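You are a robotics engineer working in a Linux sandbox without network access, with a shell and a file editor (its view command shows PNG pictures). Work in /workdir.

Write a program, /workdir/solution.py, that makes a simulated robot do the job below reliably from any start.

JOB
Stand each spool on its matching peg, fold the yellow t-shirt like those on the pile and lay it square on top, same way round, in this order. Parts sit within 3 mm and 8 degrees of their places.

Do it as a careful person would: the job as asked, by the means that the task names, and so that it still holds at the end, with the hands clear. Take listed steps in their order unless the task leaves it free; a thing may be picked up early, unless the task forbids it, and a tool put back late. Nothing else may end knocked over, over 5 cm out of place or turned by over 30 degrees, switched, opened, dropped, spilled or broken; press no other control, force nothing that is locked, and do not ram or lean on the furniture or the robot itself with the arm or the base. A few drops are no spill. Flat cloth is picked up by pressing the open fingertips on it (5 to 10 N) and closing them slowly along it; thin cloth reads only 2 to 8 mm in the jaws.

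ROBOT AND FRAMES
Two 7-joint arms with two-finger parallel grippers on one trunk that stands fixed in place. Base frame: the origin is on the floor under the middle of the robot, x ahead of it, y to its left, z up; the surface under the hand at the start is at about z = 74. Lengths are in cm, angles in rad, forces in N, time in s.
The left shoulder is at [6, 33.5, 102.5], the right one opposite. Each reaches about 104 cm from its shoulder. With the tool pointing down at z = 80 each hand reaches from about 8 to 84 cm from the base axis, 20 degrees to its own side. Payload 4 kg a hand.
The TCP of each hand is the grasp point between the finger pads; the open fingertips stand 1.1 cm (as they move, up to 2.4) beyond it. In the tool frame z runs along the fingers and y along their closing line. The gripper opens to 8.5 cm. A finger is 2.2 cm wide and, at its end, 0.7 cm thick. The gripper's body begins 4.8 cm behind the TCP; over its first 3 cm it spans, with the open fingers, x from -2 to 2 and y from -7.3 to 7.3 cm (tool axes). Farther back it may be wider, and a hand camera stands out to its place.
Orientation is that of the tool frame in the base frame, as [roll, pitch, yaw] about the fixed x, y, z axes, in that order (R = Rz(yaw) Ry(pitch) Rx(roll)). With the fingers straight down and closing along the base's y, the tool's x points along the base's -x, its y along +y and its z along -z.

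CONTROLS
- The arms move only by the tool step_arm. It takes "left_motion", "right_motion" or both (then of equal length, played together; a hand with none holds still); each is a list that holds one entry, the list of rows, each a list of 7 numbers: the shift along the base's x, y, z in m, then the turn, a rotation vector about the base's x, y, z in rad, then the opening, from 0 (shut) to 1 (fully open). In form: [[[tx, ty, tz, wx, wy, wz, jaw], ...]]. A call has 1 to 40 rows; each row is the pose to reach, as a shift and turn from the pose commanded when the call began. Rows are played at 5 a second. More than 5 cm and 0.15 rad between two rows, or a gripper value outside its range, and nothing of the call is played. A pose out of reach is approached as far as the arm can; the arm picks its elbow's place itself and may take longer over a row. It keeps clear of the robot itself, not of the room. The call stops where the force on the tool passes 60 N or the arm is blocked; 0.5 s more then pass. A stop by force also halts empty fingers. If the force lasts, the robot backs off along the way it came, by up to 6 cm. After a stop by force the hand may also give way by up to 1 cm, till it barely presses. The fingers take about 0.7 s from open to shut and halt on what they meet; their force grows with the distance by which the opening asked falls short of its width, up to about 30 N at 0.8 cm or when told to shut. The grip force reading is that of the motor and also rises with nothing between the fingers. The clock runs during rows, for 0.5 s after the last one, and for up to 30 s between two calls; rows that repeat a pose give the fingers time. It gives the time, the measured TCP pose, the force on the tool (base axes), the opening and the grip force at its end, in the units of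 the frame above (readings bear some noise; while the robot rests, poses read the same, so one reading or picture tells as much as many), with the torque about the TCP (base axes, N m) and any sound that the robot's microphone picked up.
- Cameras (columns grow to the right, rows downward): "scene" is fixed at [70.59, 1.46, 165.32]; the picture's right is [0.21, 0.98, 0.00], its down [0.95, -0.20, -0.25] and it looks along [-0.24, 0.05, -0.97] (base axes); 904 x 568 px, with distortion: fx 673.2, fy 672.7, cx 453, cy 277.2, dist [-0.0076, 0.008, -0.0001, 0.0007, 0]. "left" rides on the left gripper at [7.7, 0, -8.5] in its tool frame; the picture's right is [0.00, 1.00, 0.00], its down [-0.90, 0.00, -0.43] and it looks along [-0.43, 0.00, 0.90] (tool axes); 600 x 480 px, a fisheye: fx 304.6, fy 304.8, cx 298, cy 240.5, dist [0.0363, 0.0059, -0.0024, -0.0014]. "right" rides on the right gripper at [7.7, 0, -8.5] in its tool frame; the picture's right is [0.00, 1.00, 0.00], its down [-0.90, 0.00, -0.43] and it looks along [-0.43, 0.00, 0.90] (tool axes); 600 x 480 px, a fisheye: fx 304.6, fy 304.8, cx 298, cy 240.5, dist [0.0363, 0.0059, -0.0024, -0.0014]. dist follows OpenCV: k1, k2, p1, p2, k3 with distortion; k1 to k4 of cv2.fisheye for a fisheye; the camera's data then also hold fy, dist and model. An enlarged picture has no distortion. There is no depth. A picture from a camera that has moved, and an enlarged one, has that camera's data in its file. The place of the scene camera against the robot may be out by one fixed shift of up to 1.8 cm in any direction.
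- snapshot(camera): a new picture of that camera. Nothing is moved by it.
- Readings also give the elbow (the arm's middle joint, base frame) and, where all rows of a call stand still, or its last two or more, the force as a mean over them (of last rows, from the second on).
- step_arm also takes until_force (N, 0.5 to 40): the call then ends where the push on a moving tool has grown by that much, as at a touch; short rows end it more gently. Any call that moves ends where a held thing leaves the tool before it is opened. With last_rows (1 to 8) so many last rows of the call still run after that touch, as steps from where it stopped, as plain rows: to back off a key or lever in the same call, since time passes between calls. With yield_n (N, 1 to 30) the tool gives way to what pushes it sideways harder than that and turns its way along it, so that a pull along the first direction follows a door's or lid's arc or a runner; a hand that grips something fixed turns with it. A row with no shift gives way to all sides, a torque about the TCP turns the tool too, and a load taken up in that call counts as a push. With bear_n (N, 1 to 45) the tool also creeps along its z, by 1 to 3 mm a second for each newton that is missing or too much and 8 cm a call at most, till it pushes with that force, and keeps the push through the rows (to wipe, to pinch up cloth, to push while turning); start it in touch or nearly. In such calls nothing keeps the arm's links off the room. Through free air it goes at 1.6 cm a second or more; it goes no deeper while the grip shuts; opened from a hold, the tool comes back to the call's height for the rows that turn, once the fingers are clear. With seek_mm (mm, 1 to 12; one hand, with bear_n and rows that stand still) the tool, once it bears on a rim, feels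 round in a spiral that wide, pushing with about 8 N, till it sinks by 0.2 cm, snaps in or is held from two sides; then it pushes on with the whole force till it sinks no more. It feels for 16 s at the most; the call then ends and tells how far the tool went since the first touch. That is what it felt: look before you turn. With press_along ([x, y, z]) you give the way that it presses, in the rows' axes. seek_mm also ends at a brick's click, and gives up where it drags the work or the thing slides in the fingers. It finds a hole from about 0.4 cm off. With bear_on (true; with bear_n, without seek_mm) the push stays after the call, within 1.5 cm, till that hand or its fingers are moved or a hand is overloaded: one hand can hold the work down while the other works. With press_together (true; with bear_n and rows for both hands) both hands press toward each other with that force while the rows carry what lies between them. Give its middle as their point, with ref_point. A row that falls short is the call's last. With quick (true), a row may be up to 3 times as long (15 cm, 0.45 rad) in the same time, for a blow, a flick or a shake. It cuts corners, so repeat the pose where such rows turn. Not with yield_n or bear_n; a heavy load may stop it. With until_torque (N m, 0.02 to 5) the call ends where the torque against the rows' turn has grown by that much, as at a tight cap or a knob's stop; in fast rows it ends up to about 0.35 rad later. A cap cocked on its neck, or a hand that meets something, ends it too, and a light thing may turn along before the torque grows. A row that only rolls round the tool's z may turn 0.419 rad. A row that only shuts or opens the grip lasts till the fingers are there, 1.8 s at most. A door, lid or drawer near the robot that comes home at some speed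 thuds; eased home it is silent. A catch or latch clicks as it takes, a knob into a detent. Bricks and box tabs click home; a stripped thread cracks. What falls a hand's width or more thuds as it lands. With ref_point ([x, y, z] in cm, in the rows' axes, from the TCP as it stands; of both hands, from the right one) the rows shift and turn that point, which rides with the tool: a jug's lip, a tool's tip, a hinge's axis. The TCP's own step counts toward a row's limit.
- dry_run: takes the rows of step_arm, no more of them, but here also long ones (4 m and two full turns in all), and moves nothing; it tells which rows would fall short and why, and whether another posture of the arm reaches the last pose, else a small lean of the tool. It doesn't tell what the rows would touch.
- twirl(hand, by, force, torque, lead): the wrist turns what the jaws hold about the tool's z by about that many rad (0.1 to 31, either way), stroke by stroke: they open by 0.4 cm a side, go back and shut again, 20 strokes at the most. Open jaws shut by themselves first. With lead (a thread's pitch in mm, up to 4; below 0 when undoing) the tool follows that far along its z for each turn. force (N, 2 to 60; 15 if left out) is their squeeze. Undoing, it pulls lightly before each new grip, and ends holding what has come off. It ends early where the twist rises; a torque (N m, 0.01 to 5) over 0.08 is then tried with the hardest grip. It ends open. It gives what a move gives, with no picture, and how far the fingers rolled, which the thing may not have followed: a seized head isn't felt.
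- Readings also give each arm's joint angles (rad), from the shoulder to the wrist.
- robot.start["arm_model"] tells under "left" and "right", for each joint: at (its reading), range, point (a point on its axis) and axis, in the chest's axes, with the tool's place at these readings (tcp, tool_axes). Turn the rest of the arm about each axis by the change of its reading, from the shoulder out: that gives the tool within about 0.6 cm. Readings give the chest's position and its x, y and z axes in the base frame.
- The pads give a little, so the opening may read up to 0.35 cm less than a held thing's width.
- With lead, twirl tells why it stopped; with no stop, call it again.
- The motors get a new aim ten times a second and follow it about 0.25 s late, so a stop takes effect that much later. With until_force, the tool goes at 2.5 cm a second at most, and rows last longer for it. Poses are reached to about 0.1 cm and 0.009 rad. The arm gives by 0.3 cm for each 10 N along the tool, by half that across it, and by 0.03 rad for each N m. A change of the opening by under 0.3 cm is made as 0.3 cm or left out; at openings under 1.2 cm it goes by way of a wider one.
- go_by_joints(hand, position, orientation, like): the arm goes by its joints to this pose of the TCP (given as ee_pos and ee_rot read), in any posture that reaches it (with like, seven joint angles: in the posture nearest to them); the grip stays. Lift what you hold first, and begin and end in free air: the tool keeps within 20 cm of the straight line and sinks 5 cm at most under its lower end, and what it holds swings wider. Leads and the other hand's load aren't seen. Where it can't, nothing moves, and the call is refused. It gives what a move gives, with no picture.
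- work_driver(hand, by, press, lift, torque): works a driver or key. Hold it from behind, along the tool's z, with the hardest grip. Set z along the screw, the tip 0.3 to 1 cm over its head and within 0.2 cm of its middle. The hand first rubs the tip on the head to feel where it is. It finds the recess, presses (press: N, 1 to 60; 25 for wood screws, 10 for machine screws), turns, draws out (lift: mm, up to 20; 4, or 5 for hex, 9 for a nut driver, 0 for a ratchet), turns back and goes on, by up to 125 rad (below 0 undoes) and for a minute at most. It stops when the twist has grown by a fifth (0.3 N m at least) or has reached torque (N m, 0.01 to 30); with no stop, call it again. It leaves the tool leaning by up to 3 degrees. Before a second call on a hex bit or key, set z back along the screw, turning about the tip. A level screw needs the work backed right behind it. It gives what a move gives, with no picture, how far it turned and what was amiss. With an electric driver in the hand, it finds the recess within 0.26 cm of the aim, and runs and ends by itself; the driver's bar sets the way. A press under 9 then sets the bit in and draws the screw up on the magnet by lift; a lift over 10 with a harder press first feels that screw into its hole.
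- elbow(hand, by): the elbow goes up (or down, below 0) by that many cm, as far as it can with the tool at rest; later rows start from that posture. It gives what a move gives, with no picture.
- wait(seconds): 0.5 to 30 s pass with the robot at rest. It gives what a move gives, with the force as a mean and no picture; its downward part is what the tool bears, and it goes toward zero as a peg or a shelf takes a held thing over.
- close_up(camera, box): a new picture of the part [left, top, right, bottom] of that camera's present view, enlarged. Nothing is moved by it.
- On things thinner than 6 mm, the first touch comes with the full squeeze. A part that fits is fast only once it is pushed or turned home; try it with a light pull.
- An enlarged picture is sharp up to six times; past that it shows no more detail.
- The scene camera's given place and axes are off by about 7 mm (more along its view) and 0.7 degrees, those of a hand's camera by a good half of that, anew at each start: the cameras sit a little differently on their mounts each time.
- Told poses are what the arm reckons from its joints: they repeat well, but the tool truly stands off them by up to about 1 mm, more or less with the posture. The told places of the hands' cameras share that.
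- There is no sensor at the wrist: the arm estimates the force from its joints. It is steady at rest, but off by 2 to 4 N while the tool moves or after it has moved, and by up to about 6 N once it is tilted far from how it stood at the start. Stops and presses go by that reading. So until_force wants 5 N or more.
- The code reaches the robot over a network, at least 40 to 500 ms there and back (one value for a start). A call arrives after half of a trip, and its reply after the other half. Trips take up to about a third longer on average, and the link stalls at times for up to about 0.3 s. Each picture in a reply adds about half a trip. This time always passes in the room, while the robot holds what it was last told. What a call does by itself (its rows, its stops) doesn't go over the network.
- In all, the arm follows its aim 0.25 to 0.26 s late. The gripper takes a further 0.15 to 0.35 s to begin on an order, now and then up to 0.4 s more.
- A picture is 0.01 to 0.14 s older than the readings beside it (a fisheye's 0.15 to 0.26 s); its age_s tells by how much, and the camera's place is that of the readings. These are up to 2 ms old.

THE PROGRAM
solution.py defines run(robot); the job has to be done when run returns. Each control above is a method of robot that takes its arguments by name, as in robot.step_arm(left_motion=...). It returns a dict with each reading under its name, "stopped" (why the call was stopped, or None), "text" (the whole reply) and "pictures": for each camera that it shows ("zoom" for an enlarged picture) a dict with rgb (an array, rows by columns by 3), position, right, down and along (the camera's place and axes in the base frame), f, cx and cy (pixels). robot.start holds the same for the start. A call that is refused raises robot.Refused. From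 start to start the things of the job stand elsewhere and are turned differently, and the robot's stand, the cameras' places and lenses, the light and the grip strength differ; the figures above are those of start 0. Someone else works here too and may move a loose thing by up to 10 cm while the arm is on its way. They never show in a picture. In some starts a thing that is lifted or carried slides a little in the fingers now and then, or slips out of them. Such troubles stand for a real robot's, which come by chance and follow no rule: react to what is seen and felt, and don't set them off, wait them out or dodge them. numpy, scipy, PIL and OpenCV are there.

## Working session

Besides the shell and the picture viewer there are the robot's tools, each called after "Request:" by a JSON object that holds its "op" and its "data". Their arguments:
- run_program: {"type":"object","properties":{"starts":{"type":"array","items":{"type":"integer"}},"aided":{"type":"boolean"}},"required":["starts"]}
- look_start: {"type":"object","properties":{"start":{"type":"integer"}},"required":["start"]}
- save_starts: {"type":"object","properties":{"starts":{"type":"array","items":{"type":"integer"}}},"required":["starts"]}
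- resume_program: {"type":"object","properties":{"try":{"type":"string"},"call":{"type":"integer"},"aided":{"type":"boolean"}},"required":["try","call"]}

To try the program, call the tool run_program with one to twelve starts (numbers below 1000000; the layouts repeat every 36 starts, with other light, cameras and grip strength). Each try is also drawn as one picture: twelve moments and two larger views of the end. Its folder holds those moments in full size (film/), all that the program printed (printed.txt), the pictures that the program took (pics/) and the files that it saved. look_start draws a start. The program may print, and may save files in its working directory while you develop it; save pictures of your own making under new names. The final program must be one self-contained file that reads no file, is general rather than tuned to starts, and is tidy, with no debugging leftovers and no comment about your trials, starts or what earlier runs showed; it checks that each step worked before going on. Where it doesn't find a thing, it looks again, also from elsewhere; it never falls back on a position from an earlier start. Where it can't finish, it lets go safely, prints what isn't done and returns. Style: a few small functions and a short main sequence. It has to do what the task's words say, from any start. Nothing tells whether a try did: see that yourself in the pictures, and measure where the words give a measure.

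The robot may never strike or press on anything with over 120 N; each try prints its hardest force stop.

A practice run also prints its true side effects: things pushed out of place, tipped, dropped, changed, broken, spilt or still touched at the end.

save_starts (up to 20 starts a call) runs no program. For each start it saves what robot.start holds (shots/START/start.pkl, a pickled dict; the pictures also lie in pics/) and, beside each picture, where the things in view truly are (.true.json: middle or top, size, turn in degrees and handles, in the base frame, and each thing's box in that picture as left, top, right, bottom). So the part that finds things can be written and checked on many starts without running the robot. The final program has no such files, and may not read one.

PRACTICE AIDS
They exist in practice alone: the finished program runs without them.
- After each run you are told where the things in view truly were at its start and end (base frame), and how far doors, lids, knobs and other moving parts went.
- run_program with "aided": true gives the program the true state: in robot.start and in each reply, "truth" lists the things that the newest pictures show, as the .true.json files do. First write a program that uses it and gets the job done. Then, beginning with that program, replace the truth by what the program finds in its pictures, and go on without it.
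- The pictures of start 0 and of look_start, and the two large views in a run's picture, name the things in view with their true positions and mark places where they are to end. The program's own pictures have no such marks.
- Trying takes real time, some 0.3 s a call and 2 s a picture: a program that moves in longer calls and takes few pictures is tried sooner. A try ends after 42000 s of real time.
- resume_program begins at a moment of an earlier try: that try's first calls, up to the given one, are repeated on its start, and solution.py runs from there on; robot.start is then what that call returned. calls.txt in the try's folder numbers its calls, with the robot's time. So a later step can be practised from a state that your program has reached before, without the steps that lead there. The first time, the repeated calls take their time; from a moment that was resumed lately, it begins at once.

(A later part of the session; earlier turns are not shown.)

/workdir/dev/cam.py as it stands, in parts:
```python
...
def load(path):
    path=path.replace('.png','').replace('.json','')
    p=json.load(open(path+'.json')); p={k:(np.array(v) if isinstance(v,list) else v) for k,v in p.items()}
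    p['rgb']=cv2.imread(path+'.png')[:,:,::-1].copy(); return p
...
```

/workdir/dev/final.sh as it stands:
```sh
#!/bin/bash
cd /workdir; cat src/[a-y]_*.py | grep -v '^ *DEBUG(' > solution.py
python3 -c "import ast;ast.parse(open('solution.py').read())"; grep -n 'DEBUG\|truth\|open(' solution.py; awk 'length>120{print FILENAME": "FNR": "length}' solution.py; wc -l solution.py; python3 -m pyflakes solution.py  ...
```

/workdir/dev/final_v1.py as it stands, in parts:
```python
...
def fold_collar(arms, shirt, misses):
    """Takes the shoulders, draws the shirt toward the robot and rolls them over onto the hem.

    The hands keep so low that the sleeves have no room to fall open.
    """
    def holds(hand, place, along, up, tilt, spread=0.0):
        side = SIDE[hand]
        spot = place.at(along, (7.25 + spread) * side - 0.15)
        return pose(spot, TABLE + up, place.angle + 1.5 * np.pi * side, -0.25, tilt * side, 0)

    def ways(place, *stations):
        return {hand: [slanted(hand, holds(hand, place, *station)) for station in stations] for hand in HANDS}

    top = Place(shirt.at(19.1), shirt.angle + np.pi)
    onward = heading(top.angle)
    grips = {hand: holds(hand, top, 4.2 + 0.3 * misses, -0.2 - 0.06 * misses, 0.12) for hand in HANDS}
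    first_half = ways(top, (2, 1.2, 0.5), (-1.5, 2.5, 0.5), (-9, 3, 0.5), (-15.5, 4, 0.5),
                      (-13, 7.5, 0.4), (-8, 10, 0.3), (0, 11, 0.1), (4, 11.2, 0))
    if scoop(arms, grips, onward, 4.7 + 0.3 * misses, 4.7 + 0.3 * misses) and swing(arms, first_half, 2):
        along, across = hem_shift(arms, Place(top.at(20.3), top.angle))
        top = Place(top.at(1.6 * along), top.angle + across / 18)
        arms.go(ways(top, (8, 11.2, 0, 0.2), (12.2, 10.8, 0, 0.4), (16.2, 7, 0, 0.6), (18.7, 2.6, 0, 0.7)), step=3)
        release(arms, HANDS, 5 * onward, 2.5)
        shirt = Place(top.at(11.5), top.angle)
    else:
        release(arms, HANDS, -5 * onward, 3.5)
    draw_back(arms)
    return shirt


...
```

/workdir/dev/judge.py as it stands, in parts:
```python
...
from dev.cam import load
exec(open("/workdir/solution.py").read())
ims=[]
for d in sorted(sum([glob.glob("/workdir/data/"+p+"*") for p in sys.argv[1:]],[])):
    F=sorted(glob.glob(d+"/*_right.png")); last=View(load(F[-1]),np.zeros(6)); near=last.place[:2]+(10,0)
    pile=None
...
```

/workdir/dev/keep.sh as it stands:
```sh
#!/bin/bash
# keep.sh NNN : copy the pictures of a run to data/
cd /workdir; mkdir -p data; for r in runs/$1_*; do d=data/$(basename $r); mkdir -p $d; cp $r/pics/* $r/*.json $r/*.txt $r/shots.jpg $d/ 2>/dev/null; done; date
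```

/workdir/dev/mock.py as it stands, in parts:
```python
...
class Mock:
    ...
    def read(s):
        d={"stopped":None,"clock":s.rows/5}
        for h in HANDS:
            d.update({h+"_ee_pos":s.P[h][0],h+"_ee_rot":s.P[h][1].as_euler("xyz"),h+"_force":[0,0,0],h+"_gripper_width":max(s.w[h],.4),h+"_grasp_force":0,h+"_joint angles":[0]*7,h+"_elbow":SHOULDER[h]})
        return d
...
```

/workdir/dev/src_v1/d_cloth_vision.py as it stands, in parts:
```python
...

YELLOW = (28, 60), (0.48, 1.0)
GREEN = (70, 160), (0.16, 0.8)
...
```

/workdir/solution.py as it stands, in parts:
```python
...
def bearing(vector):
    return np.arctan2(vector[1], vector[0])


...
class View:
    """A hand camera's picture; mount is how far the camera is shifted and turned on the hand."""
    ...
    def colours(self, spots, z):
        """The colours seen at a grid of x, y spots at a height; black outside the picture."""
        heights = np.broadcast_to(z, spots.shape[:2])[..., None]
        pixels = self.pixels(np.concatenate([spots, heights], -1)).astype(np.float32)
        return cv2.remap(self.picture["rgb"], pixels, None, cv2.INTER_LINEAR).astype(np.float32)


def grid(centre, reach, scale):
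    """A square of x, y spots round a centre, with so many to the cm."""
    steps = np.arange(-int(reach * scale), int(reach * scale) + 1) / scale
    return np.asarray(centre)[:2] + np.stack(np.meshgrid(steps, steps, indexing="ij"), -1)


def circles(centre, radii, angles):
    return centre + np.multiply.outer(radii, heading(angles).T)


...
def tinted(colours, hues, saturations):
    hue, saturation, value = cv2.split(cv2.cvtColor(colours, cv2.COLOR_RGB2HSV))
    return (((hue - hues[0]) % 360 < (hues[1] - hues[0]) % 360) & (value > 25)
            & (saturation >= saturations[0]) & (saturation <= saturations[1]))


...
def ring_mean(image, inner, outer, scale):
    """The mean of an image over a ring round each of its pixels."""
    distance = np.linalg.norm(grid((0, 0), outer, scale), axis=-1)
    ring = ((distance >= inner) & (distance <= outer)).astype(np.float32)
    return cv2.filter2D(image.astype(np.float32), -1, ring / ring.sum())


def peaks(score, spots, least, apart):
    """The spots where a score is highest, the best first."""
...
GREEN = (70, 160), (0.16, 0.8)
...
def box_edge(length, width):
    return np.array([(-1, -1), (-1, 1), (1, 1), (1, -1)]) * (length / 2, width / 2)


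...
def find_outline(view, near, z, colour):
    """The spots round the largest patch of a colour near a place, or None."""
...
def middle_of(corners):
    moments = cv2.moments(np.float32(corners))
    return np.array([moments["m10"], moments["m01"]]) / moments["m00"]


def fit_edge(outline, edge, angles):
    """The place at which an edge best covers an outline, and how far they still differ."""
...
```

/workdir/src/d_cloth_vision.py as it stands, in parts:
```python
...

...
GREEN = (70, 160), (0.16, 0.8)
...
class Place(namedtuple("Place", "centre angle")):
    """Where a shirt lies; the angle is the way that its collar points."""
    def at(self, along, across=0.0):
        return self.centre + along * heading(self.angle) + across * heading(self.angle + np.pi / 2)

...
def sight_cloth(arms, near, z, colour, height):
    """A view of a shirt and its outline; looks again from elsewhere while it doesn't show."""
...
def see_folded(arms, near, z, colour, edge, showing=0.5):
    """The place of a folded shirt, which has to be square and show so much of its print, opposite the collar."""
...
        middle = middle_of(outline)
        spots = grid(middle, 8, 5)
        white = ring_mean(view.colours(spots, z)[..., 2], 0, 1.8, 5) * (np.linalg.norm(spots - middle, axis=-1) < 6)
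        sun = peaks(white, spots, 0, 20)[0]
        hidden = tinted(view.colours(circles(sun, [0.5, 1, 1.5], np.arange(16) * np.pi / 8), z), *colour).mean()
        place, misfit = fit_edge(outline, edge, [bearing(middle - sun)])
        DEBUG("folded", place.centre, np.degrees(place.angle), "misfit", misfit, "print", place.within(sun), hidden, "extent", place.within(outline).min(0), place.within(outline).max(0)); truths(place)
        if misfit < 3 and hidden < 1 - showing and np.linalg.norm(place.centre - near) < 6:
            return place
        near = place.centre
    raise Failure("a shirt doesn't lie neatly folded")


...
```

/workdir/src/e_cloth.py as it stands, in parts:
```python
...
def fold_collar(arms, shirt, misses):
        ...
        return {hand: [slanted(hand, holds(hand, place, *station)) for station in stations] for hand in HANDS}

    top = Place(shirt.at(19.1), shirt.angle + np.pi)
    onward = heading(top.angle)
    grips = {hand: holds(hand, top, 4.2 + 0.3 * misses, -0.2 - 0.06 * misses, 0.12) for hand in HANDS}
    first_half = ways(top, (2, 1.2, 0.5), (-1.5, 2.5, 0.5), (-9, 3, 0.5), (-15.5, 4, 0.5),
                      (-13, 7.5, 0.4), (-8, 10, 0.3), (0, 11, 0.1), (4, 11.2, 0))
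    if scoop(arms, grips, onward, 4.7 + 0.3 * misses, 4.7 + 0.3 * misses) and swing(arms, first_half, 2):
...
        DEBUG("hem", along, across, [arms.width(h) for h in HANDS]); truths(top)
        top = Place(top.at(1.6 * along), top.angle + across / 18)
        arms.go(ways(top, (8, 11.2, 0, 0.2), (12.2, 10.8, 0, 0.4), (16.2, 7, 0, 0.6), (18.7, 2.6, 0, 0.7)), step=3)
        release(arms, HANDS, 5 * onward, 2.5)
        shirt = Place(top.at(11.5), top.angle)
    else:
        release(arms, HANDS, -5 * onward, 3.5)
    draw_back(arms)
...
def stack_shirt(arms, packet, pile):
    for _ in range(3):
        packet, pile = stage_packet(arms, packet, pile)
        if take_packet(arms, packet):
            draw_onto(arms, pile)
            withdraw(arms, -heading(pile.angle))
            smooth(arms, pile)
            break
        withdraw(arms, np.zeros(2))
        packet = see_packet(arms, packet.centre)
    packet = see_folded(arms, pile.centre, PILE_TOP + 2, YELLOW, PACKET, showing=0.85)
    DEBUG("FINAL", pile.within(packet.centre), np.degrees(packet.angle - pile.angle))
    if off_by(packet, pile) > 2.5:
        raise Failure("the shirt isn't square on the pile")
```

```bash
cd /workdir && cat > dev/e.py <<'EOF'
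from dev.sub import sub
sub('d_cloth_vision.py', "YELLOW = (28, 60), (0.48, 1.0)", "YELLOW = (28, 64), (0.32, 1.0)")
sub('d_cloth_vision.py', """    for _ in range(3):
        view, outline = sight_cloth(arms, near, z, colour, z + 22)
""", """    for height in (22, 25, 28):
        view, outline = sight_cloth(arms, near, z, colour, z + height)
""")
sub('e_cloth.py', "Place(top.at(20.3), top.angle)", "Place(top.at(20.4), top.angle)")
EOF
dev/py dev/e.py; dev/final.sh 2>&1 | grep -v pyflakes; diff dev/final_v1.py solution.py; cp solution.py dev/final_v2.py; md5sum solution.py; dev/py dev/judge.py 064_start1015
```

```text
1081 solution.py
674c674
< YELLOW = (28, 60), (0.48, 1.0)
---
> YELLOW = (28, 64), (0.32, 1.0)
754,755c754,755
<     for _ in range(3):
<         view, outline = sight_cloth(arms, near, z, colour, z + 22)
---
>     for height in (22, 25, 28):
>         view, outline = sight_cloth(arms, near, z, colour, z + height)
925c925
<         along, across = hem_shift(arms, Place(top.at(20.3), top.angle))
---
>         along, across = hem_shift(arms, Place(top.at(20.4), top.angle))
def628049e1c0c540bcb66ee00b94f0e  solution.py
064_start1015 off [-0.3 -0.2] ang -0.7 misfit 1.3 size 18.4 x 18.0 beyond pile 0.5 hidden 0.00 Not done
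```

Request:
{"op": "run_program", "data": {"starts": [2016,2019,2021,2023,2027,2029,2031,2034,2038,2039,2045,2049], "aided": false}}

```text
start 2016: the program ran to its end; ended at 414 s after 180 calls; force stops 0; side effects: none; picture: runs/065_start2016/film.png
truly, at the start (base frame, cm): red spool middle [53.3, 16.1, 76.0], turned 106.0 degrees; white spool middle [67.8, 3.0, 76.0], turned -94.0 degrees; blue spool middle [76.2, 17.1, 76.0], turned -178.0 degrees; orange spool middle [67.3, 8.1, 76.0], turned -53.0 degrees; green spool middle [58.4, 5.4, 76.0], turned -78.0 degrees; yellow t-shirt middle [72.5, -15.0, 74.2], its own corners (two of the hem, then the upper outer ends) [[52.0, -30.0, 74.2], [52.0, 0.1, 74.3], [82.6, 8.1, 74.3], [82.6, -38.0, 74.3]], the middle of its top edge [90.5, -15.0, 74.2], 100% lying open; spool holder middle [69.0, 24.5, 76.3], turned 0.0 degrees
truly, at the end (base frame, cm): red spool middle [59.7, 24.4, 77.6], turned 126.0 degrees; white spool middle [64.4, 24.4, 77.6], turned -70.0 degrees; blue spool middle [68.9, 24.4, 77.6], turned -130.0 degrees; orange spool middle [73.6, 24.4, 77.6], turned 2.0 degrees; green spool middle [78.2, 24.6, 77.6], turned -49.0 degrees; yellow t-shirt middle [72.6, -51.5, 79.3], its own corners (two of the hem, then the upper outer ends) [[80.5, -46.9, 79.4], [81.1, -55.4, 79.1], [75.9, -47.7, 79.8], [76.3, -54.7, 78.8]], the middle of its top edge [82.2, -51.0, 78.3], 27% lying open; spool holder middle [69.0, 24.5, 76.3], turned 0.0 degrees; folded green t-shirt middle [72.7, -51.3, 77.0], turned -85.0 degrees
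Done: the spools are on their pegs and the folded shirt is on the pile.

start 2019: the program ran to its end; ended at 420 s after 211 calls; force stops 0; side effects: none; picture: runs/065_start2019/film.png
truly, at the start (base frame, cm): red spool middle [48.7, 11.1, 76.0], turned 89.0 degrees; white spool middle [63.2, 12.6, 76.0], turned -136.0 degrees; blue spool middle [47.9, 25.4, 76.0], turned -175.0 degrees; orange spool middle [57.4, 13.7, 76.0], turned -24.0 degrees; green spool middle [73.1, 19.6, 76.0], turned -38.0 degrees; yellow t-shirt middle [67.5, -10.0, 74.2], its own corners (two of the hem, then the upper outer ends) [[47.0, -25.0, 74.2], [47.0, 5.1, 74.3], [77.6, 13.1, 74.3], [77.6, -33.0, 74.3]], the middle of its top edge [85.5, -10.0, 74.2], 100% lying open; spool holder middle [64.0, 29.5, 76.3], turned 0.0 degrees; folded green t-shirt middle [59.4, -45.4, 77.0], turned -105.0 degrees; folded blue t-shirt middle [59.7, -45.0, 75.0], turned -108.0 degrees
truly, at the end (base frame, cm): red spool middle [55.1, 29.4, 77.6], turned 115.0 degrees; white spool middle [59.7, 29.5, 77.6], turned -107.0 degrees; blue spool middle [64.3, 29.5, 77.6], turned -165.0 degrees; orange spool middle [68.8, 29.5, 77.6], turned -1.0 degrees; green spool middle [73.5, 29.5, 77.6], turned 10.0 degrees; yellow t-shirt middle [58.7, -45.2, 79.3], its own corners (two of the hem, then the upper outer ends) [[67.4, -43.7, 79.1], [65.3, -52.2, 79.2], [63.0, -42.9, 79.5], [62.9, -45.1, 78.6]], the middle of its top edge [67.2, -49.0, 78.6], 28% lying open; folded green t-shirt middle [59.4, -45.4, 77.0], turned -105.0 degrees; spool holder middle [64.2, 29.5, 76.3], turned 0.0 degrees; folded blue t-shirt middle [59.7, -45.0, 75.0], turned -108.0 degrees
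Done: the spools are on their pegs and the folded shirt is on the pile.

start 2021: the program ran to its end; ended at 437 s after 191 calls; force stops 0; side effects: none; picture: runs/065_start2021/film.png
truly, at the start (base frame, cm): red spool middle [69.6, -1.6, 76.0], turned -23.0 degrees; white spool middle [57.3, 5.2, 76.0], turned 28.0 degrees; blue spool middle [52.9, 15.4, 76.0], turned 49.0 degrees; orange spool middle [56.8, -2.7, 76.0], turned 106.0 degrees; green spool middle [80.6, 8.5, 76.0], turned 164.0 degrees; yellow t-shirt middle [72.5, -25.0, 74.2], its own corners (two of the hem, then the upper outer ends) [[52.0, -40.0, 74.2], [52.0, -9.9, 74.3], [82.6, -1.9, 74.3], [82.6, -48.0, 74.3]], the middle of its top edge [90.5, -25.0, 74.2], 100% lying open; spool holder middle [69.0, 14.5, 76.3], turned 0.0 degrees
truly, at the end (base frame, cm): red spool middle [59.9, 14.5, 77.6], turned 1.0 degrees; white spool middle [64.5, 14.5, 77.6], turned 57.0 degrees; blue spool middle [69.0, 14.5, 77.6], turned 70.0 degrees; orange spool middle [73.7, 14.5, 77.6], turned 145.0 degrees; green spool middle [78.3, 14.5, 77.6], turned -166.0 degrees; yellow t-shirt middle [67.8, -60.7, 79.2], its own corners (two of the hem, then the upper outer ends) [[75.6, -54.5, 79.1], [76.5, -64.0, 79.0], [69.9, -55.8, 79.4], [71.7, -63.8, 78.8]], the middle of its top edge [77.3, -60.8, 78.5], 29% lying open; spool holder middle [69.1, 14.5, 76.3], turned 0.0 degrees
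Done: the spools are on their pegs and the folded shirt is on the pile.

start 2023: the program ran to its end; ended at 384 s after 179 calls; force stops 0; side effects: none; picture: runs/065_start2023/film.png
truly, at the start (base frame, cm): red spool middle [56.0, 7.6, 76.0], turned -67.0 degrees; white spool middle [64.9, 13.3, 76.0], turned -54.0 degrees; blue spool middle [54.1, 14.2, 76.0], turned 58.0 degrees; orange spool middle [50.2, 31.0, 76.0], turned -147.0 degrees; green spool middle [77.7, 12.5, 76.0], turned -150.0 degrees; yellow t-shirt middle [67.5, -15.0, 74.2], its own corners (two of the hem, then the upper outer ends) [[47.0, -30.0, 74.2], [47.0, 0.1, 74.3], [77.6, 8.1, 74.3], [77.6, -38.0, 74.3]], the middle of its top edge [85.5, -15.0, 74.2], 100% lying open; spool holder middle [64.0, 24.5, 76.3], turned 0.0 degrees; folded green t-shirt middle [59.0, -51.8, 77.0], turned -110.0 degrees
truly, at the end (base frame, cm): red spool middle [55.0, 24.6, 77.6], turned -37.0 degrees; white spool middle [59.5, 24.6, 77.6], turned -36.0 degrees; blue spool middle [64.2, 24.6, 77.6], turned 78.0 degrees; orange spool middle [68.7, 24.6, 77.6], turned -144.0 degrees; green spool middle [73.4, 24.6, 77.6], turned -135.0 degrees; yellow t-shirt middle [59.0, -52.0, 79.3], its own corners (two of the hem, then the upper outer ends) [[67.2, -52.0, 79.1], [65.4, -57.7, 79.0], [63.6, -49.5, 80.0], [62.2, -56.5, 78.9]], the middle of its top edge [67.5, -55.9, 78.4], 27% lying open; spool holder middle [64.1, 24.6, 76.3], turned 0.0 degrees; folded green t-shirt middle [59.0, -51.8, 77.0], turned -110.0 degrees; folded blue t-shirt middle [59.3, -51.6, 75.0], turned -113.0 degrees
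Done: the spools are on their pegs and the folded shirt is on the pile.

start 2027: the program ran to its end; ended at 455 s after 193 calls; force stops 0; side effects: none; picture: runs/065_start2027/film.png
truly, at the start (base frame, cm): red spool middle [59.6, 8.5, 76.0], turned -129.0 degrees; white spool middle [52.5, 11.4, 76.0], turned 85.0 degrees; blue spool middle [52.9, 32.5, 76.0], turned 166.0 degrees; orange spool middle [82.9, 4.7, 76.0], turned 10.0 degrees; green spool middle [67.4, 11.5, 76.0], turned -59.0 degrees; yellow t-shirt middle [67.5, -15.0, 74.2], its own corners (two of the hem, then the upper outer ends) [[47.0, -30.0, 74.2], [47.0, 0.1, 74.3], [77.6, 8.1, 74.3], [77.6, -38.0, 74.3]], the middle of its top edge [85.5, -15.0, 74.2], 100% lying open; spool holder middle [64.0, 24.5, 76.3], turned 0.0 degrees
truly, at the end (base frame, cm): red spool middle [54.7, 24.5, 77.6], turned -106.0 degrees; white spool middle [59.4, 24.4, 77.6], turned 108.0 degrees; blue spool middle [64.0, 24.4, 77.6], turned 167.0 degrees; orange spool middle [68.6, 24.3, 77.6], turned 34.0 degrees; green spool middle [73.2, 24.4, 77.6], turned -38.0 degrees; yellow t-shirt middle [67.0, -52.4, 79.2], its own corners (two of the hem, then the upper outer ends) [[74.8, -44.9, 79.1], [76.5, -53.7, 79.0], [69.2, -48.2, 79.3], [70.9, -54.8, 78.8]], the middle of its top edge [75.0, -49.5, 78.7], 28% lying open; spool holder middle [64.0, 24.4, 76.3], turned 0.0 degrees; folded green t-shirt middle [67.4, -52.5, 77.0], turned -77.0 degrees; folded blue t-shirt middle [67.8, -51.5, 75.0], turned -80.0 degrees
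Done: the spools are on their pegs and the folded shirt is on the pile.

start 2029: the program ran to its end; ended at 416 s after 193 calls; force stops 0; side effects: none; picture: runs/065_start2029/film.png
truly, at the start (base frame, cm): red spool middle [71.8, 12.8, 76.0], turned 162.0 degrees; white spool middle [48.0, 7.2, 76.0], turned -80.0 degrees; blue spool middle [55.8, 2.5, 76.0], turned -124.0 degrees; orange spool middle [73.8, 5.5, 76.0], turned -177.0 degrees; green spool middle [61.9, 0.1, 76.0], turned 66.0 degrees; yellow t-shirt middle [67.5, -20.0, 74.2], its own corners (two of the hem, then the upper outer ends) [[47.0, -35.0, 74.2], [47.0, -4.9, 74.3], [77.6, 3.1, 74.3], [77.6, -43.0, 74.3]], the middle of its top edge [85.5, -20.0, 74.2], 100% lying open; spool holder middle [64.0, 19.5, 76.3], turned 0.0 degrees
truly, at the end (base frame, cm): red spool middle [54.9, 19.6, 77.6], turned -135.0 degrees; white spool middle [59.5, 19.6, 77.6], turned -48.0 degrees; blue spool middle [64.1, 19.5, 77.6], turned -92.0 degrees; orange spool middle [68.7, 19.6, 77.6], turned -154.0 degrees; green spool middle [73.3, 19.5, 77.6], turned 97.0 degrees; yellow t-shirt middle [70.2, -57.1, 79.1], its own corners (two of the hem, then the upper outer ends) [[73.3, -47.9, 79.0], [79.6, -56.1, 79.0], [71.1, -52.0, 79.1], [75.5, -57.0, 78.6]], the middle of its top edge [78.3, -52.0, 78.2], 30% lying open; spool holder middle [64.1, 19.6, 76.3], turned 0.0 degrees
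Done: the spools are on their pegs and the folded shirt is on the pile.

start 2031: the program ran to its end; ended at 373 s after 180 calls; force stops 0; side effects: none; picture: runs/065_start2031/film.png
truly, at the start (base frame, cm): red spool middle [61.1, -9.2, 76.0], turned -167.0 degrees; white spool middle [69.3, 0.3, 76.0], turned 157.0 degrees; blue spool middle [46.9, 4.2, 76.0], turned -39.0 degrees; orange spool middle [49.3, -9.5, 76.0], turned 2.0 degrees; green spool middle [61.2, -3.0, 76.0], turned -85.0 degrees; yellow t-shirt middle [67.5, -30.0, 74.2], its own corners (two of the hem, then the upper outer ends) [[47.0, -45.1, 74.2], [47.0, -14.9, 74.3], [77.6, -7.0, 74.3], [77.6, -53.0, 74.3]], the middle of its top edge [85.5, -30.0, 74.2], 100% lying open; spool holder middle [64.0, 9.5, 76.3], turned 0.0 degrees; folded green t-shirt middle [66.6, -68.0, 77.0], turned -113.0 degrees; folded blue t-shirt middle [66.9, -67.8, 75.0], turned -116.0 degrees
truly, at the end (base frame, cm): red spool middle [54.8, 9.5, 77.6], turned -129.0 degrees; white spool middle [59.4, 9.5, 77.6], turned -172.0 degrees; blue spool middle [64.1, 9.5, 77.6], turned -1.0 degrees; orange spool middle [68.7, 9.5, 77.6], turned 45.0 degrees; green spool middle [73.2, 9.5, 77.6], turned -52.0 degrees; yellow t-shirt middle [60.1, -16.2, 75.2], its own corners (two of the hem, then the upper outer ends) [[66.8, -13.4, 75.3], [67.0, -19.1, 74.9], [63.3, -12.3, 75.7], [64.2, -20.2, 75.0]], the middle of its top edge [70.5, -14.9, 74.2], 29% lying open; spool holder middle [64.0, 9.5, 76.3], turned 0.0 degrees
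Not done: laying it on the pile; a shirt doesn't lie neatly folded.

start 2034: the program ran to its end; ended at 440 s after 194 calls; force stops 0; side effects: none; picture: runs/065_start2034/film.png
truly, at the start (base frame, cm): red spool middle [70.9, 13.1, 76.0], turned 32.0 degrees; white spool middle [68.8, 3.4, 76.0], turned 9.0 degrees; blue spool middle [59.9, 10.3, 76.0], turned -1.0 degrees; orange spool middle [49.7, -1.5, 76.0], turned -46.0 degrees; green spool middle [49.6, 13.5, 76.0], turned 98.0 degrees; yellow t-shirt middle [67.5, -20.0, 74.2], its own corners (two of the hem, then the upper outer ends) [[47.0, -35.0, 74.2], [47.0, -4.9, 74.3], [77.6, 3.1, 74.3], [77.6, -43.0, 74.3]], the middle of its top edge [85.5, -20.0, 74.2], 100% lying open; spool holder middle [64.0, 19.5, 76.3], turned 0.0 degrees
truly, at the end (base frame, cm): red spool middle [54.4, 19.7, 77.6], turned 96.0 degrees; white spool middle [59.0, 19.7, 77.6], turned 35.0 degrees; blue spool middle [63.6, 19.7, 77.6], turned 22.0 degrees; orange spool middle [68.2, 19.7, 77.6], turned -6.0 degrees; green spool middle [72.9, 19.7, 77.6], turned 122.0 degrees; yellow t-shirt middle [71.3, -57.4, 79.2], its own corners (two of the hem, then the upper outer ends) [[79.3, -53.2, 79.0], [79.9, -62.5, 79.1], [75.0, -53.8, 79.3], [75.0, -60.1, 78.6]], the middle of its top edge [80.8, -57.8, 78.7], 28% lying open; spool holder middle [63.7, 19.7, 76.3], turned 0.0 degrees
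Done: the spools are on their pegs and the folded shirt is on the pile.

start 2038: the program ran to its end; ended at 391 s after 192 calls; force stops 0; side effects: none; picture: runs/065_start2038/film.png
truly, at the start (base frame, cm): red spool middle [69.4, 14.3, 76.0], turned -85.0 degrees; white spool middle [57.1, 18.8, 76.0], turned -92.0 degrees; blue spool middle [60.9, 13.9, 76.0], turned 75.0 degrees; orange spool middle [50.5, 17.9, 76.0], turned -147.0 degrees; green spool middle [65.1, 19.5, 76.0], turned 75.0 degrees; yellow t-shirt middle [67.5, -10.0, 74.2], its own corners (two of the hem, then the upper outer ends) [[47.0, -25.0, 74.2], [47.0, 5.1, 74.3], [77.6, 13.1, 74.3], [77.6, -33.0, 74.3]], the middle of its top edge [85.5, -10.0, 74.2], 100% lying open; spool holder middle [64.0, 29.5, 76.3], turned 0.0 degrees
truly, at the end (base frame, cm): red spool middle [54.8, 29.7, 77.6], turned -71.0 degrees; white spool middle [59.4, 29.6, 77.6], turned -73.0 degrees; blue spool middle [63.9, 29.7, 77.6], turned 95.0 degrees; orange spool middle [68.5, 29.6, 77.6], turned -128.0 degrees; green spool middle [73.1, 29.6, 77.6], turned 87.0 degrees; yellow t-shirt middle [58.4, -46.4, 79.2], its own corners (two of the hem, then the upper outer ends) [[66.0, -39.5, 79.3], [68.2, -48.8, 79.1], [61.1, -42.4, 79.8], [62.1, -45.9, 78.6]], the middle of its top edge [67.1, -44.7, 78.8], 27% lying open; spool holder middle [63.9, 29.6, 76.3], turned 0.0 degrees; folded green t-shirt middle [58.6, -46.5, 77.0], turned -78.0 degrees; folded blue t-shirt middle [59.0, -45.5, 75.0], turned -80.0 degrees
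Done: the spools are on their pegs and the folded shirt is on the pile.

start 2039: the program ran to its end; ended at 444 s after 193 calls; force stops 0; side effects: none; picture: runs/065_start2039/film.png
truly, at the start (base frame, cm): red spool middle [58.6, -4.8, 76.0], turned 122.0 degrees; white spool middle [55.9, 5.2, 76.0], turned -102.0 degrees; blue spool middle [60.2, 21.8, 76.0], turned -160.0 degrees; orange spool middle [71.5, 3.3, 76.0], turned -176.0 degrees; green spool middle [62.5, 1.6, 76.0], turned 98.0 degrees; yellow t-shirt middle [72.5, -25.0, 74.2], its own corners (two of the hem, then the upper outer ends) [[52.0, -40.1, 74.2], [52.0, -9.9, 74.3], [82.6, -2.0, 74.3], [82.6, -48.0, 74.3]], the middle of its top edge [90.5, -25.0, 74.2], 100% lying open; spool holder middle [69.0, 14.5, 76.3], turned 0.0 degrees
truly, at the end (base frame, cm): red spool middle [59.9, 14.6, 77.6], turned 158.0 degrees; white spool middle [64.5, 14.5, 77.6], turned -73.0 degrees; blue spool middle [69.2, 14.5, 77.6], turned -125.0 degrees; orange spool middle [73.7, 14.5, 77.6], turned -151.0 degrees; green spool middle [78.3, 14.5, 77.6], turned 127.0 degrees; yellow t-shirt middle [75.2, -62.3, 79.3], its own corners (two of the hem, then the upper outer ends) [[80.4, -54.2, 79.2], [84.5, -60.5, 79.0], [76.6, -57.5, 80.0], [79.1, -61.4, 78.6]], the middle of its top edge [82.1, -57.5, 79.4], 27% lying open; spool holder middle [69.1, 14.5, 76.3], turned 0.0 degrees
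Done: the spools are on their pegs and the folded shirt is on the pile.

start 2045: the program ran to its end; ended at 421 s after 192 calls; force stops 0; side effects: none; picture: runs/065_start2045/film.png
truly, at the start (base frame, cm): red spool middle [65.2, 13.8, 76.0], turned 87.0 degrees; white spool middle [67.2, 2.8, 76.0], turned 126.0 degrees; blue spool middle [56.9, 2.7, 76.0], turned -108.0 degrees; orange spool middle [71.5, 11.8, 76.0], turned -144.0 degrees; green spool middle [45.2, 11.6, 76.0], turned 82.0 degrees; yellow t-shirt middle [67.5, -20.0, 74.2], its own corners (two of the hem, then the upper outer ends) [[47.0, -35.1, 74.2], [47.0, -4.9, 74.3], [77.6, 3.0, 74.3], [77.6, -43.0, 74.3]], the middle of its top edge [85.5, -20.0, 74.2], 100% lying open; spool holder middle [64.0, 19.5, 76.3], turned 0.0 degrees
truly, at the end (base frame, cm): red spool middle [54.9, 19.6, 77.6], turned 162.0 degrees; white spool middle [59.5, 19.6, 77.6], turned 151.0 degrees; blue spool middle [64.1, 19.6, 77.6], turned -77.0 degrees; orange spool middle [68.6, 19.6, 77.6], turned -113.0 degrees; green spool middle [73.2, 19.6, 77.6], turned 110.0 degrees; yellow t-shirt middle [68.7, -59.0, 79.3], its own corners (two of the hem, then the upper outer ends) [[76.9, -55.5, 79.3], [76.5, -63.9, 79.0], [72.3, -55.4, 79.4], [71.7, -60.4, 78.6]], the middle of its top edge [78.4, -59.2, 78.3], 28% lying open; spool holder middle [64.0, 19.6, 76.3], turned 0.0 degrees
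Done: the spools are on their pegs and the folded shirt is on the pile.

start 2049: the program ran to its end; ended at 396 s after 195 calls; force stops 0; side effects: none; picture: runs/065_start2049/film.png
truly, at the start (base frame, cm): red spool middle [70.5, 7.7, 76.0], turned -43.0 degrees; white spool middle [60.4, 9.4, 76.0], turned -3.0 degrees; blue spool middle [55.8, 21.7, 76.0], turned -106.0 degrees; orange spool middle [53.8, 8.3, 76.0], turned -97.0 degrees; green spool middle [73.0, 16.3, 76.0], turned -74.0 degrees; yellow t-shirt middle [72.5, -10.0, 74.2], its own corners (two of the hem, then the upper outer ends) [[52.0, -25.0, 74.2], [52.0, 5.1, 74.3], [82.6, 13.1, 74.3], [82.6, -33.0, 74.3]], the middle of its top edge [90.5, -10.0, 74.2], 100% lying open; spool holder middle [69.0, 29.5, 76.3], turned 0.0 degrees; folded green t-shirt middle [73.5, -46.6, 77.0], turned -90.0 degrees
truly, at the end (base frame, cm): red spool middle [59.9, 29.3, 77.6], turned -21.0 degrees; white spool middle [64.5, 29.3, 77.6], turned 21.0 degrees; blue spool middle [69.0, 29.3, 77.6], turned -90.0 degrees; orange spool middle [73.6, 29.3, 77.6], turned -70.0 degrees; green spool middle [78.3, 29.4, 77.6], turned -60.0 degrees; yellow t-shirt middle [73.4, -46.8, 79.2], its own corners (two of the hem, then the upper outer ends) [[82.0, -42.5, 79.0], [80.7, -49.6, 78.9], [77.3, -42.7, 79.5], [77.3, -50.2, 79.0]], the middle of its top edge [82.9, -47.7, 78.5], 27% lying open; spool holder middle [69.0, 29.4, 76.3], turned 0.0 degrees; folded green t-shirt middle [73.5, -46.6, 77.0], turned -90.0 degrees; folded blue t-shirt middle [74.1, -46.1, 75.0], turned -93.0 degrees
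Done: the spools are on their pegs and the folded shirt is on the pile.
```

```bash
cd /workdir && dev/keep.sh 065; dev/py dev/judge.py 065
```

```text
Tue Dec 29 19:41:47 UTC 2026
065_start2016 off [ 0.5 -0.1] ang -0.5 misfit 0.8 size 19.8 x 18.3 beyond pile 0.7 hidden 0.00 Done: th
065_start2019 off [0.  0.1] ang -3.7 misfit 1.3 size 19.1 x 18.7 beyond pile 0.8 hidden 0.00 Done: th
065_start2021 off [0.2 0.4] ang 1.8 misfit 1.2 size 19.4 x 18.1 beyond pile 0.5 hidden 0.00 Done: th
065_start2023 off [ 0.5 -0. ] ang -0.4 misfit 1.3 size 18.6 x 17.6 beyond pile 0.2 hidden 0.00 Done: th
065_start2027 off [0.1 0.3] ang 2.6 misfit 0.8 size 19.1 x 18.2 beyond pile 0.8 hidden 0.00 Done: th
065_start2029 off [ 0.2 -0.3] ang -2.4 misfit 1.6 size 19.9 x 20.1 beyond pile 1.4 hidden 0.00 Done: thTraceback (most recent call last):
  File "/workdir/dev/judge.py", line 13, in <module>
    z=PILE_TOP+2; o=find_outline(last,pile.centre,z,YELLOW); p,mis=fit_edge(o,PACKET,[pile.angle])
                                      ^^^^^^^^^^^
AttributeError: 'NoneType' object has no attribute 'centre'
```

View /workdir/dev/o.jpg

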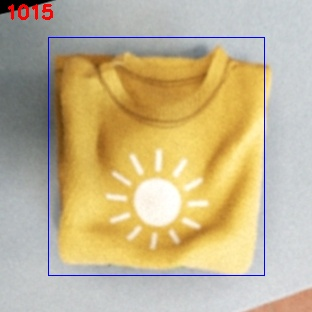

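```bash
cd /workdir && sed -i 's/^    z=PILE_TOP+2; o=/    if pile is None: print(d[-13:],"not on the pile"); continue\n    z=PILE_TOP+2; o=/' dev/judge.py && dev/py dev/judge.py 065 | tail -6; cp dev/o.jpg dev/o1.jpg; cat > dev/t28.py <<'EOF'
import sys,glob
from dev.cam import load
exec(open("/workdir/solution.py").read())
ims=[]
F=sorted(glob.glob("/workdir/data/"+sys.argv[1]+"/*_right.png"))[5:]
for f in F:
    v=View(load(f),np.zeros(6)); near=np.array([67.,float(sys.argv[2])])
    s=grid(near,32,5); im=np.ascontiguousarray(np.uint8(v.colours(s,75))[::-1,::-1,::-1]); cv2.putText(im,f[-13:-10],(5,18),0,.6,(0,0,255),2); ims.append(im)
n=4
while len(ims)%n: ims.append(ims[0]*0)
cv2.imwrite("/workdir/dev/o.jpg",np.vstack([np.hstack(ims[i:i+n]) for i in range(0,len(ims),n)]))
EOF
dev/py dev/t28.py 065_start2031 -24; grep -n snapshot runs/065_start2031/calls.txt | tail -13 | tr '\n' ';'
```

```text
065_start2031 not on the pile
065_start2034 off [ 0.4 -0.2] ang -3.2 misfit 1.0 size 19.9 x 19.0 beyond pile 1.2 hidden 0.00 Done: th
065_start2038 off [0.3 0.3] ang 1.9 misfit 1.2 size 19.2 x 19.2 beyond pile 0.9 hidden 0.00 Done: th
065_start2039 off [0.6 0.3] ang 2.3 misfit 1.2 size 19.3 x 18.1 beyond pile 0.9 hidden 0.00 Done: th
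065_start2045 off [-0.3 -0.2] ang -2.3 misfit 1.1 size 20.3 x 19.2 beyond pile 0.9 hidden 0.00 Done: th
065_start2049 off [ 0.5 -0.1] ang -1.2 misfit 1.0 size 19.6 x 17.8 beyond pile 0.6 hidden 0.00 Done: th
105:105 185.9 s snapshot;108:108 192.7 s snapshot;110:110 194.8 s snapshot;122:122 220.7 s snapshot;131:131 244.8 s snapshot;143:143 273.3 s snapshot;152:152 308.3 s snapshot;158:158 328.4 s snapshot;168:168 355.6 s snapshot;170:170 357.7 s snapshot;172:172 361.4 s snapshot;174:174 363.6 s snapshot;176:176 365.7 s snapshot;
```

View /workdir/dev/o.jpg

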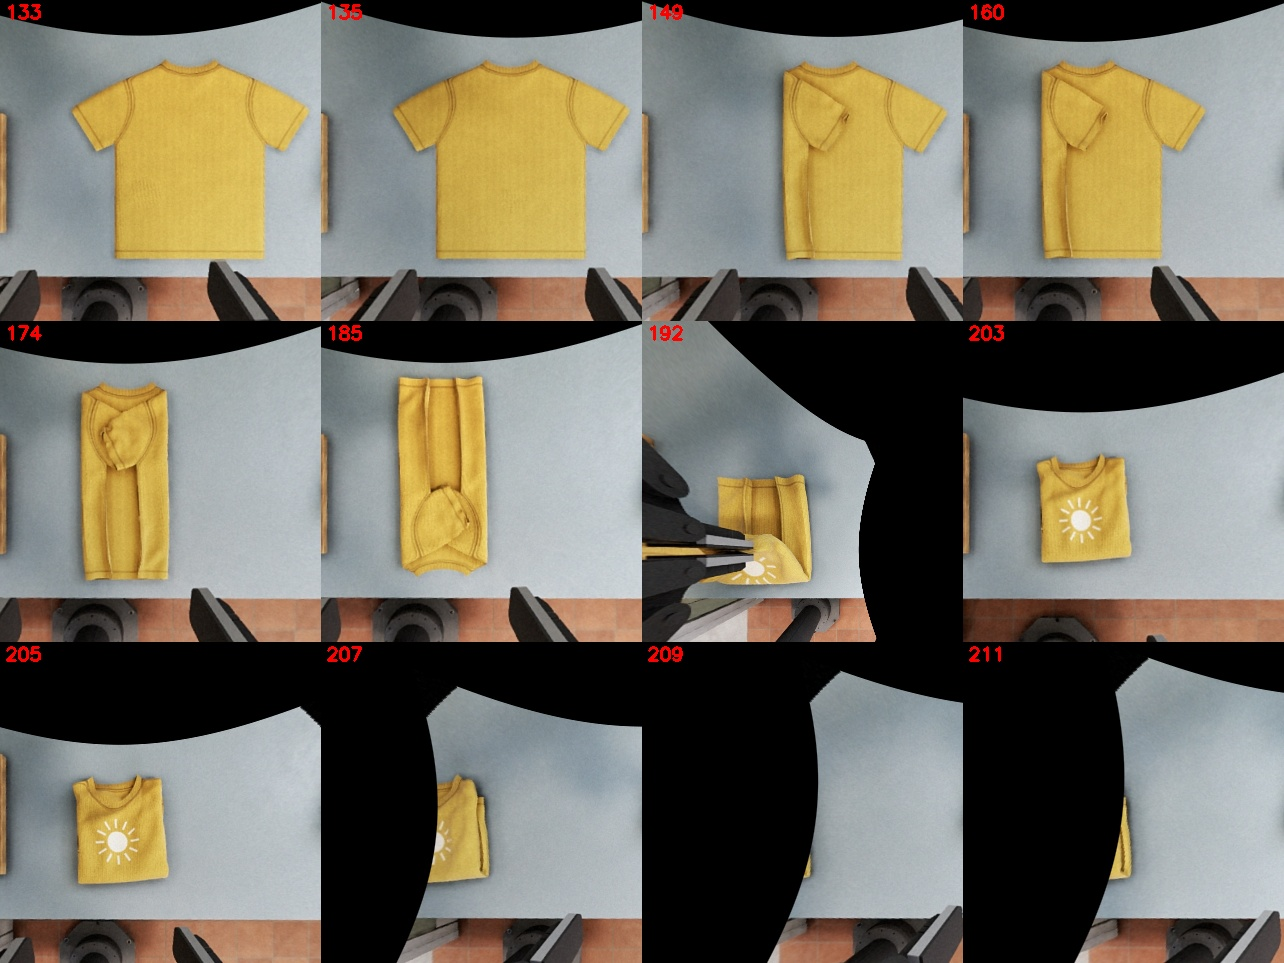

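View /workdir/dev/o1.jpg

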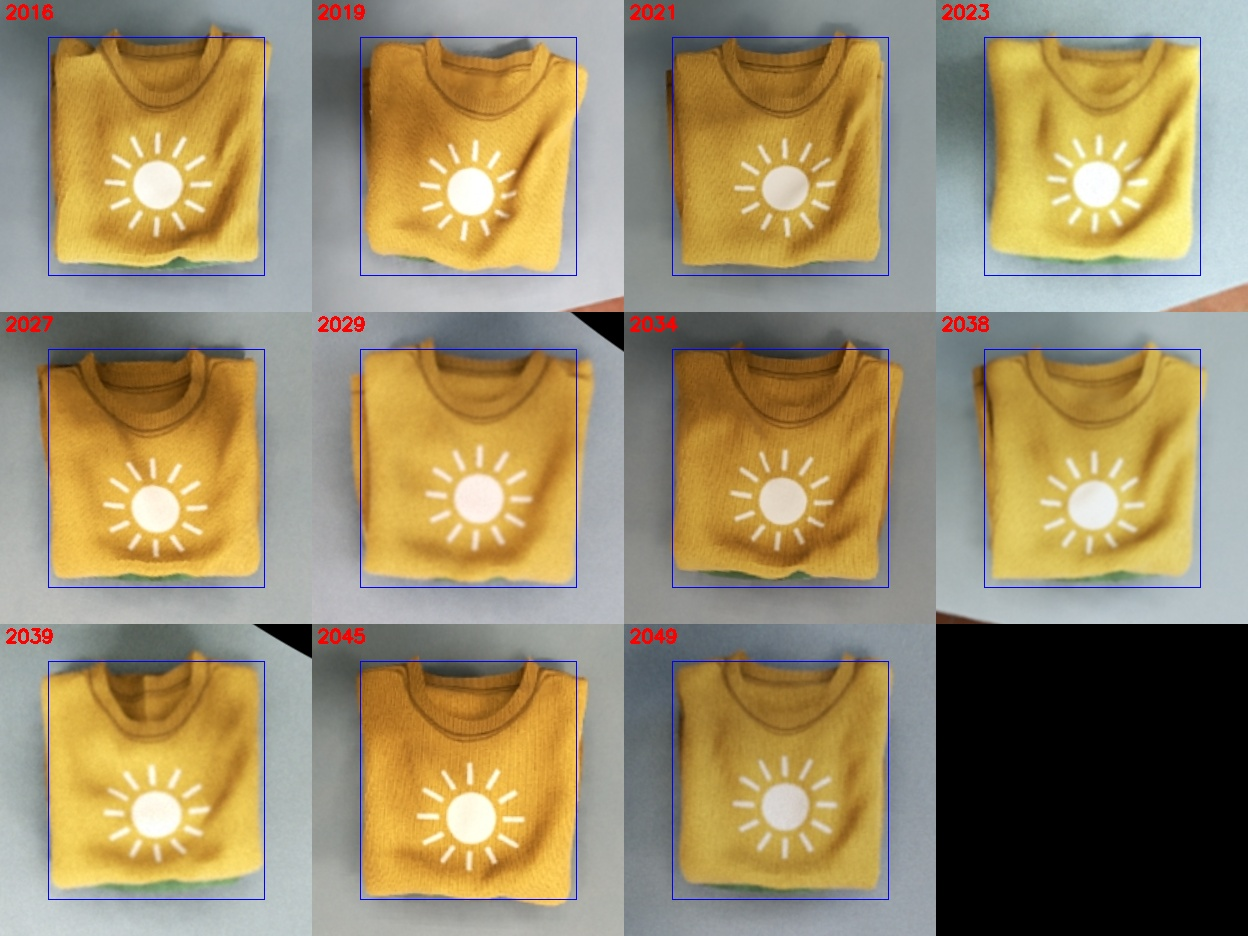

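```bash
cd /workdir && cat > dev/t29.py <<'EOF'
import sys,glob
from dev.cam import load
exec(open("/workdir/solution.py").read())
ims=[]
F=sorted(glob.glob("/workdir/data/065_start2031/*_right.png"))
for f in F[-3:]:
    v=View(load(f),np.zeros(6)); near=np.array([66.,-66.]); z=77.3
    s=grid(near,25,8); c=v.colours(s,z); m=tinted(c,*GREEN); o=find_outline(v,near,z,GREEN); h=cv2.cvtColor(c,cv2.COLOR_RGB2HSV)
    mid=middle_of(o); g=grid(mid,8,5); w=ring_mean(v.colours(g,z)[...,2],0,1.8,5)*(np.linalg.norm(g-mid,axis=-1)<6); sun=peaks(w,g,0,20)[0]
    hid=tinted(v.colours(circles(sun,[.5,1,1.5],np.arange(16)*np.pi/8),z),*GREEN).mean(); p,mis=fit_edge(o,box_edge(18.5,17),[bearing(mid-sun)])
    print(p,mis,hid,"shirt",np.percentile(h[np.linalg.norm(s-(69,-69),axis=-1)<3],[5,50,95],axis=0).round(2).tolist(),"table",np.percentile(h[m&(np.linalg.norm(s-(66.6,-68),axis=-1)>14)],[5,50,95],axis=0).round(2).tolist() if (m&(np.linalg.norm(s-(66.6,-68),axis=-1)>14)).any() else None)
    im=np.uint8(c)[...,::-1].copy(); im2=im.copy(); im2[m]=(im2[m]*0.4+np.array([150,0,0])).astype(np.uint8)
    for p in np.round((o-s[0,0])*8).astype(int): cv2.circle(im2,(int(p[1]),int(p[0])),1,(0,0,255),-1)
    ims.append(np.vstack([im[::-1,::-1],im2[::-1,::-1]]))
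cv2.imwrite("/workdir/dev/o.jpg",np.hstack(ims))
EOF
dev/py dev/t29.py
```

```text
Place(centre=array([ 67.23955112, -67.61786199]), angle=np.float64(-0.40157854045383495)) 8.205826022110108 0.0 shirt [[78.75, 0.08, 152.0], [113.85, 0.22, 172.0], [118.42, 0.24, 213.0]] table None
Place(centre=array([ 67.18560138, -67.61384313]), angle=np.float64(-0.400730803407463)) 8.042154429073456 0.0 shirt [[86.32, 0.1, 146.0], [115.38, 0.22, 172.0], [121.56, 0.25, 208.0]] table [[72.0, 0.19, 27.0], [72.0, 0.19, 27.0], [72.0, 0.19, 27.0]]
Place(centre=array([ 67.27945811, -67.41986774]), angle=np.float64(-0.4331778280987531)) 8.006416501257918 0.0 shirt [[86.21, 0.1, 159.0], [115.38, 0.22, 182.0], [121.42, 0.25, 220.2]] table None
```

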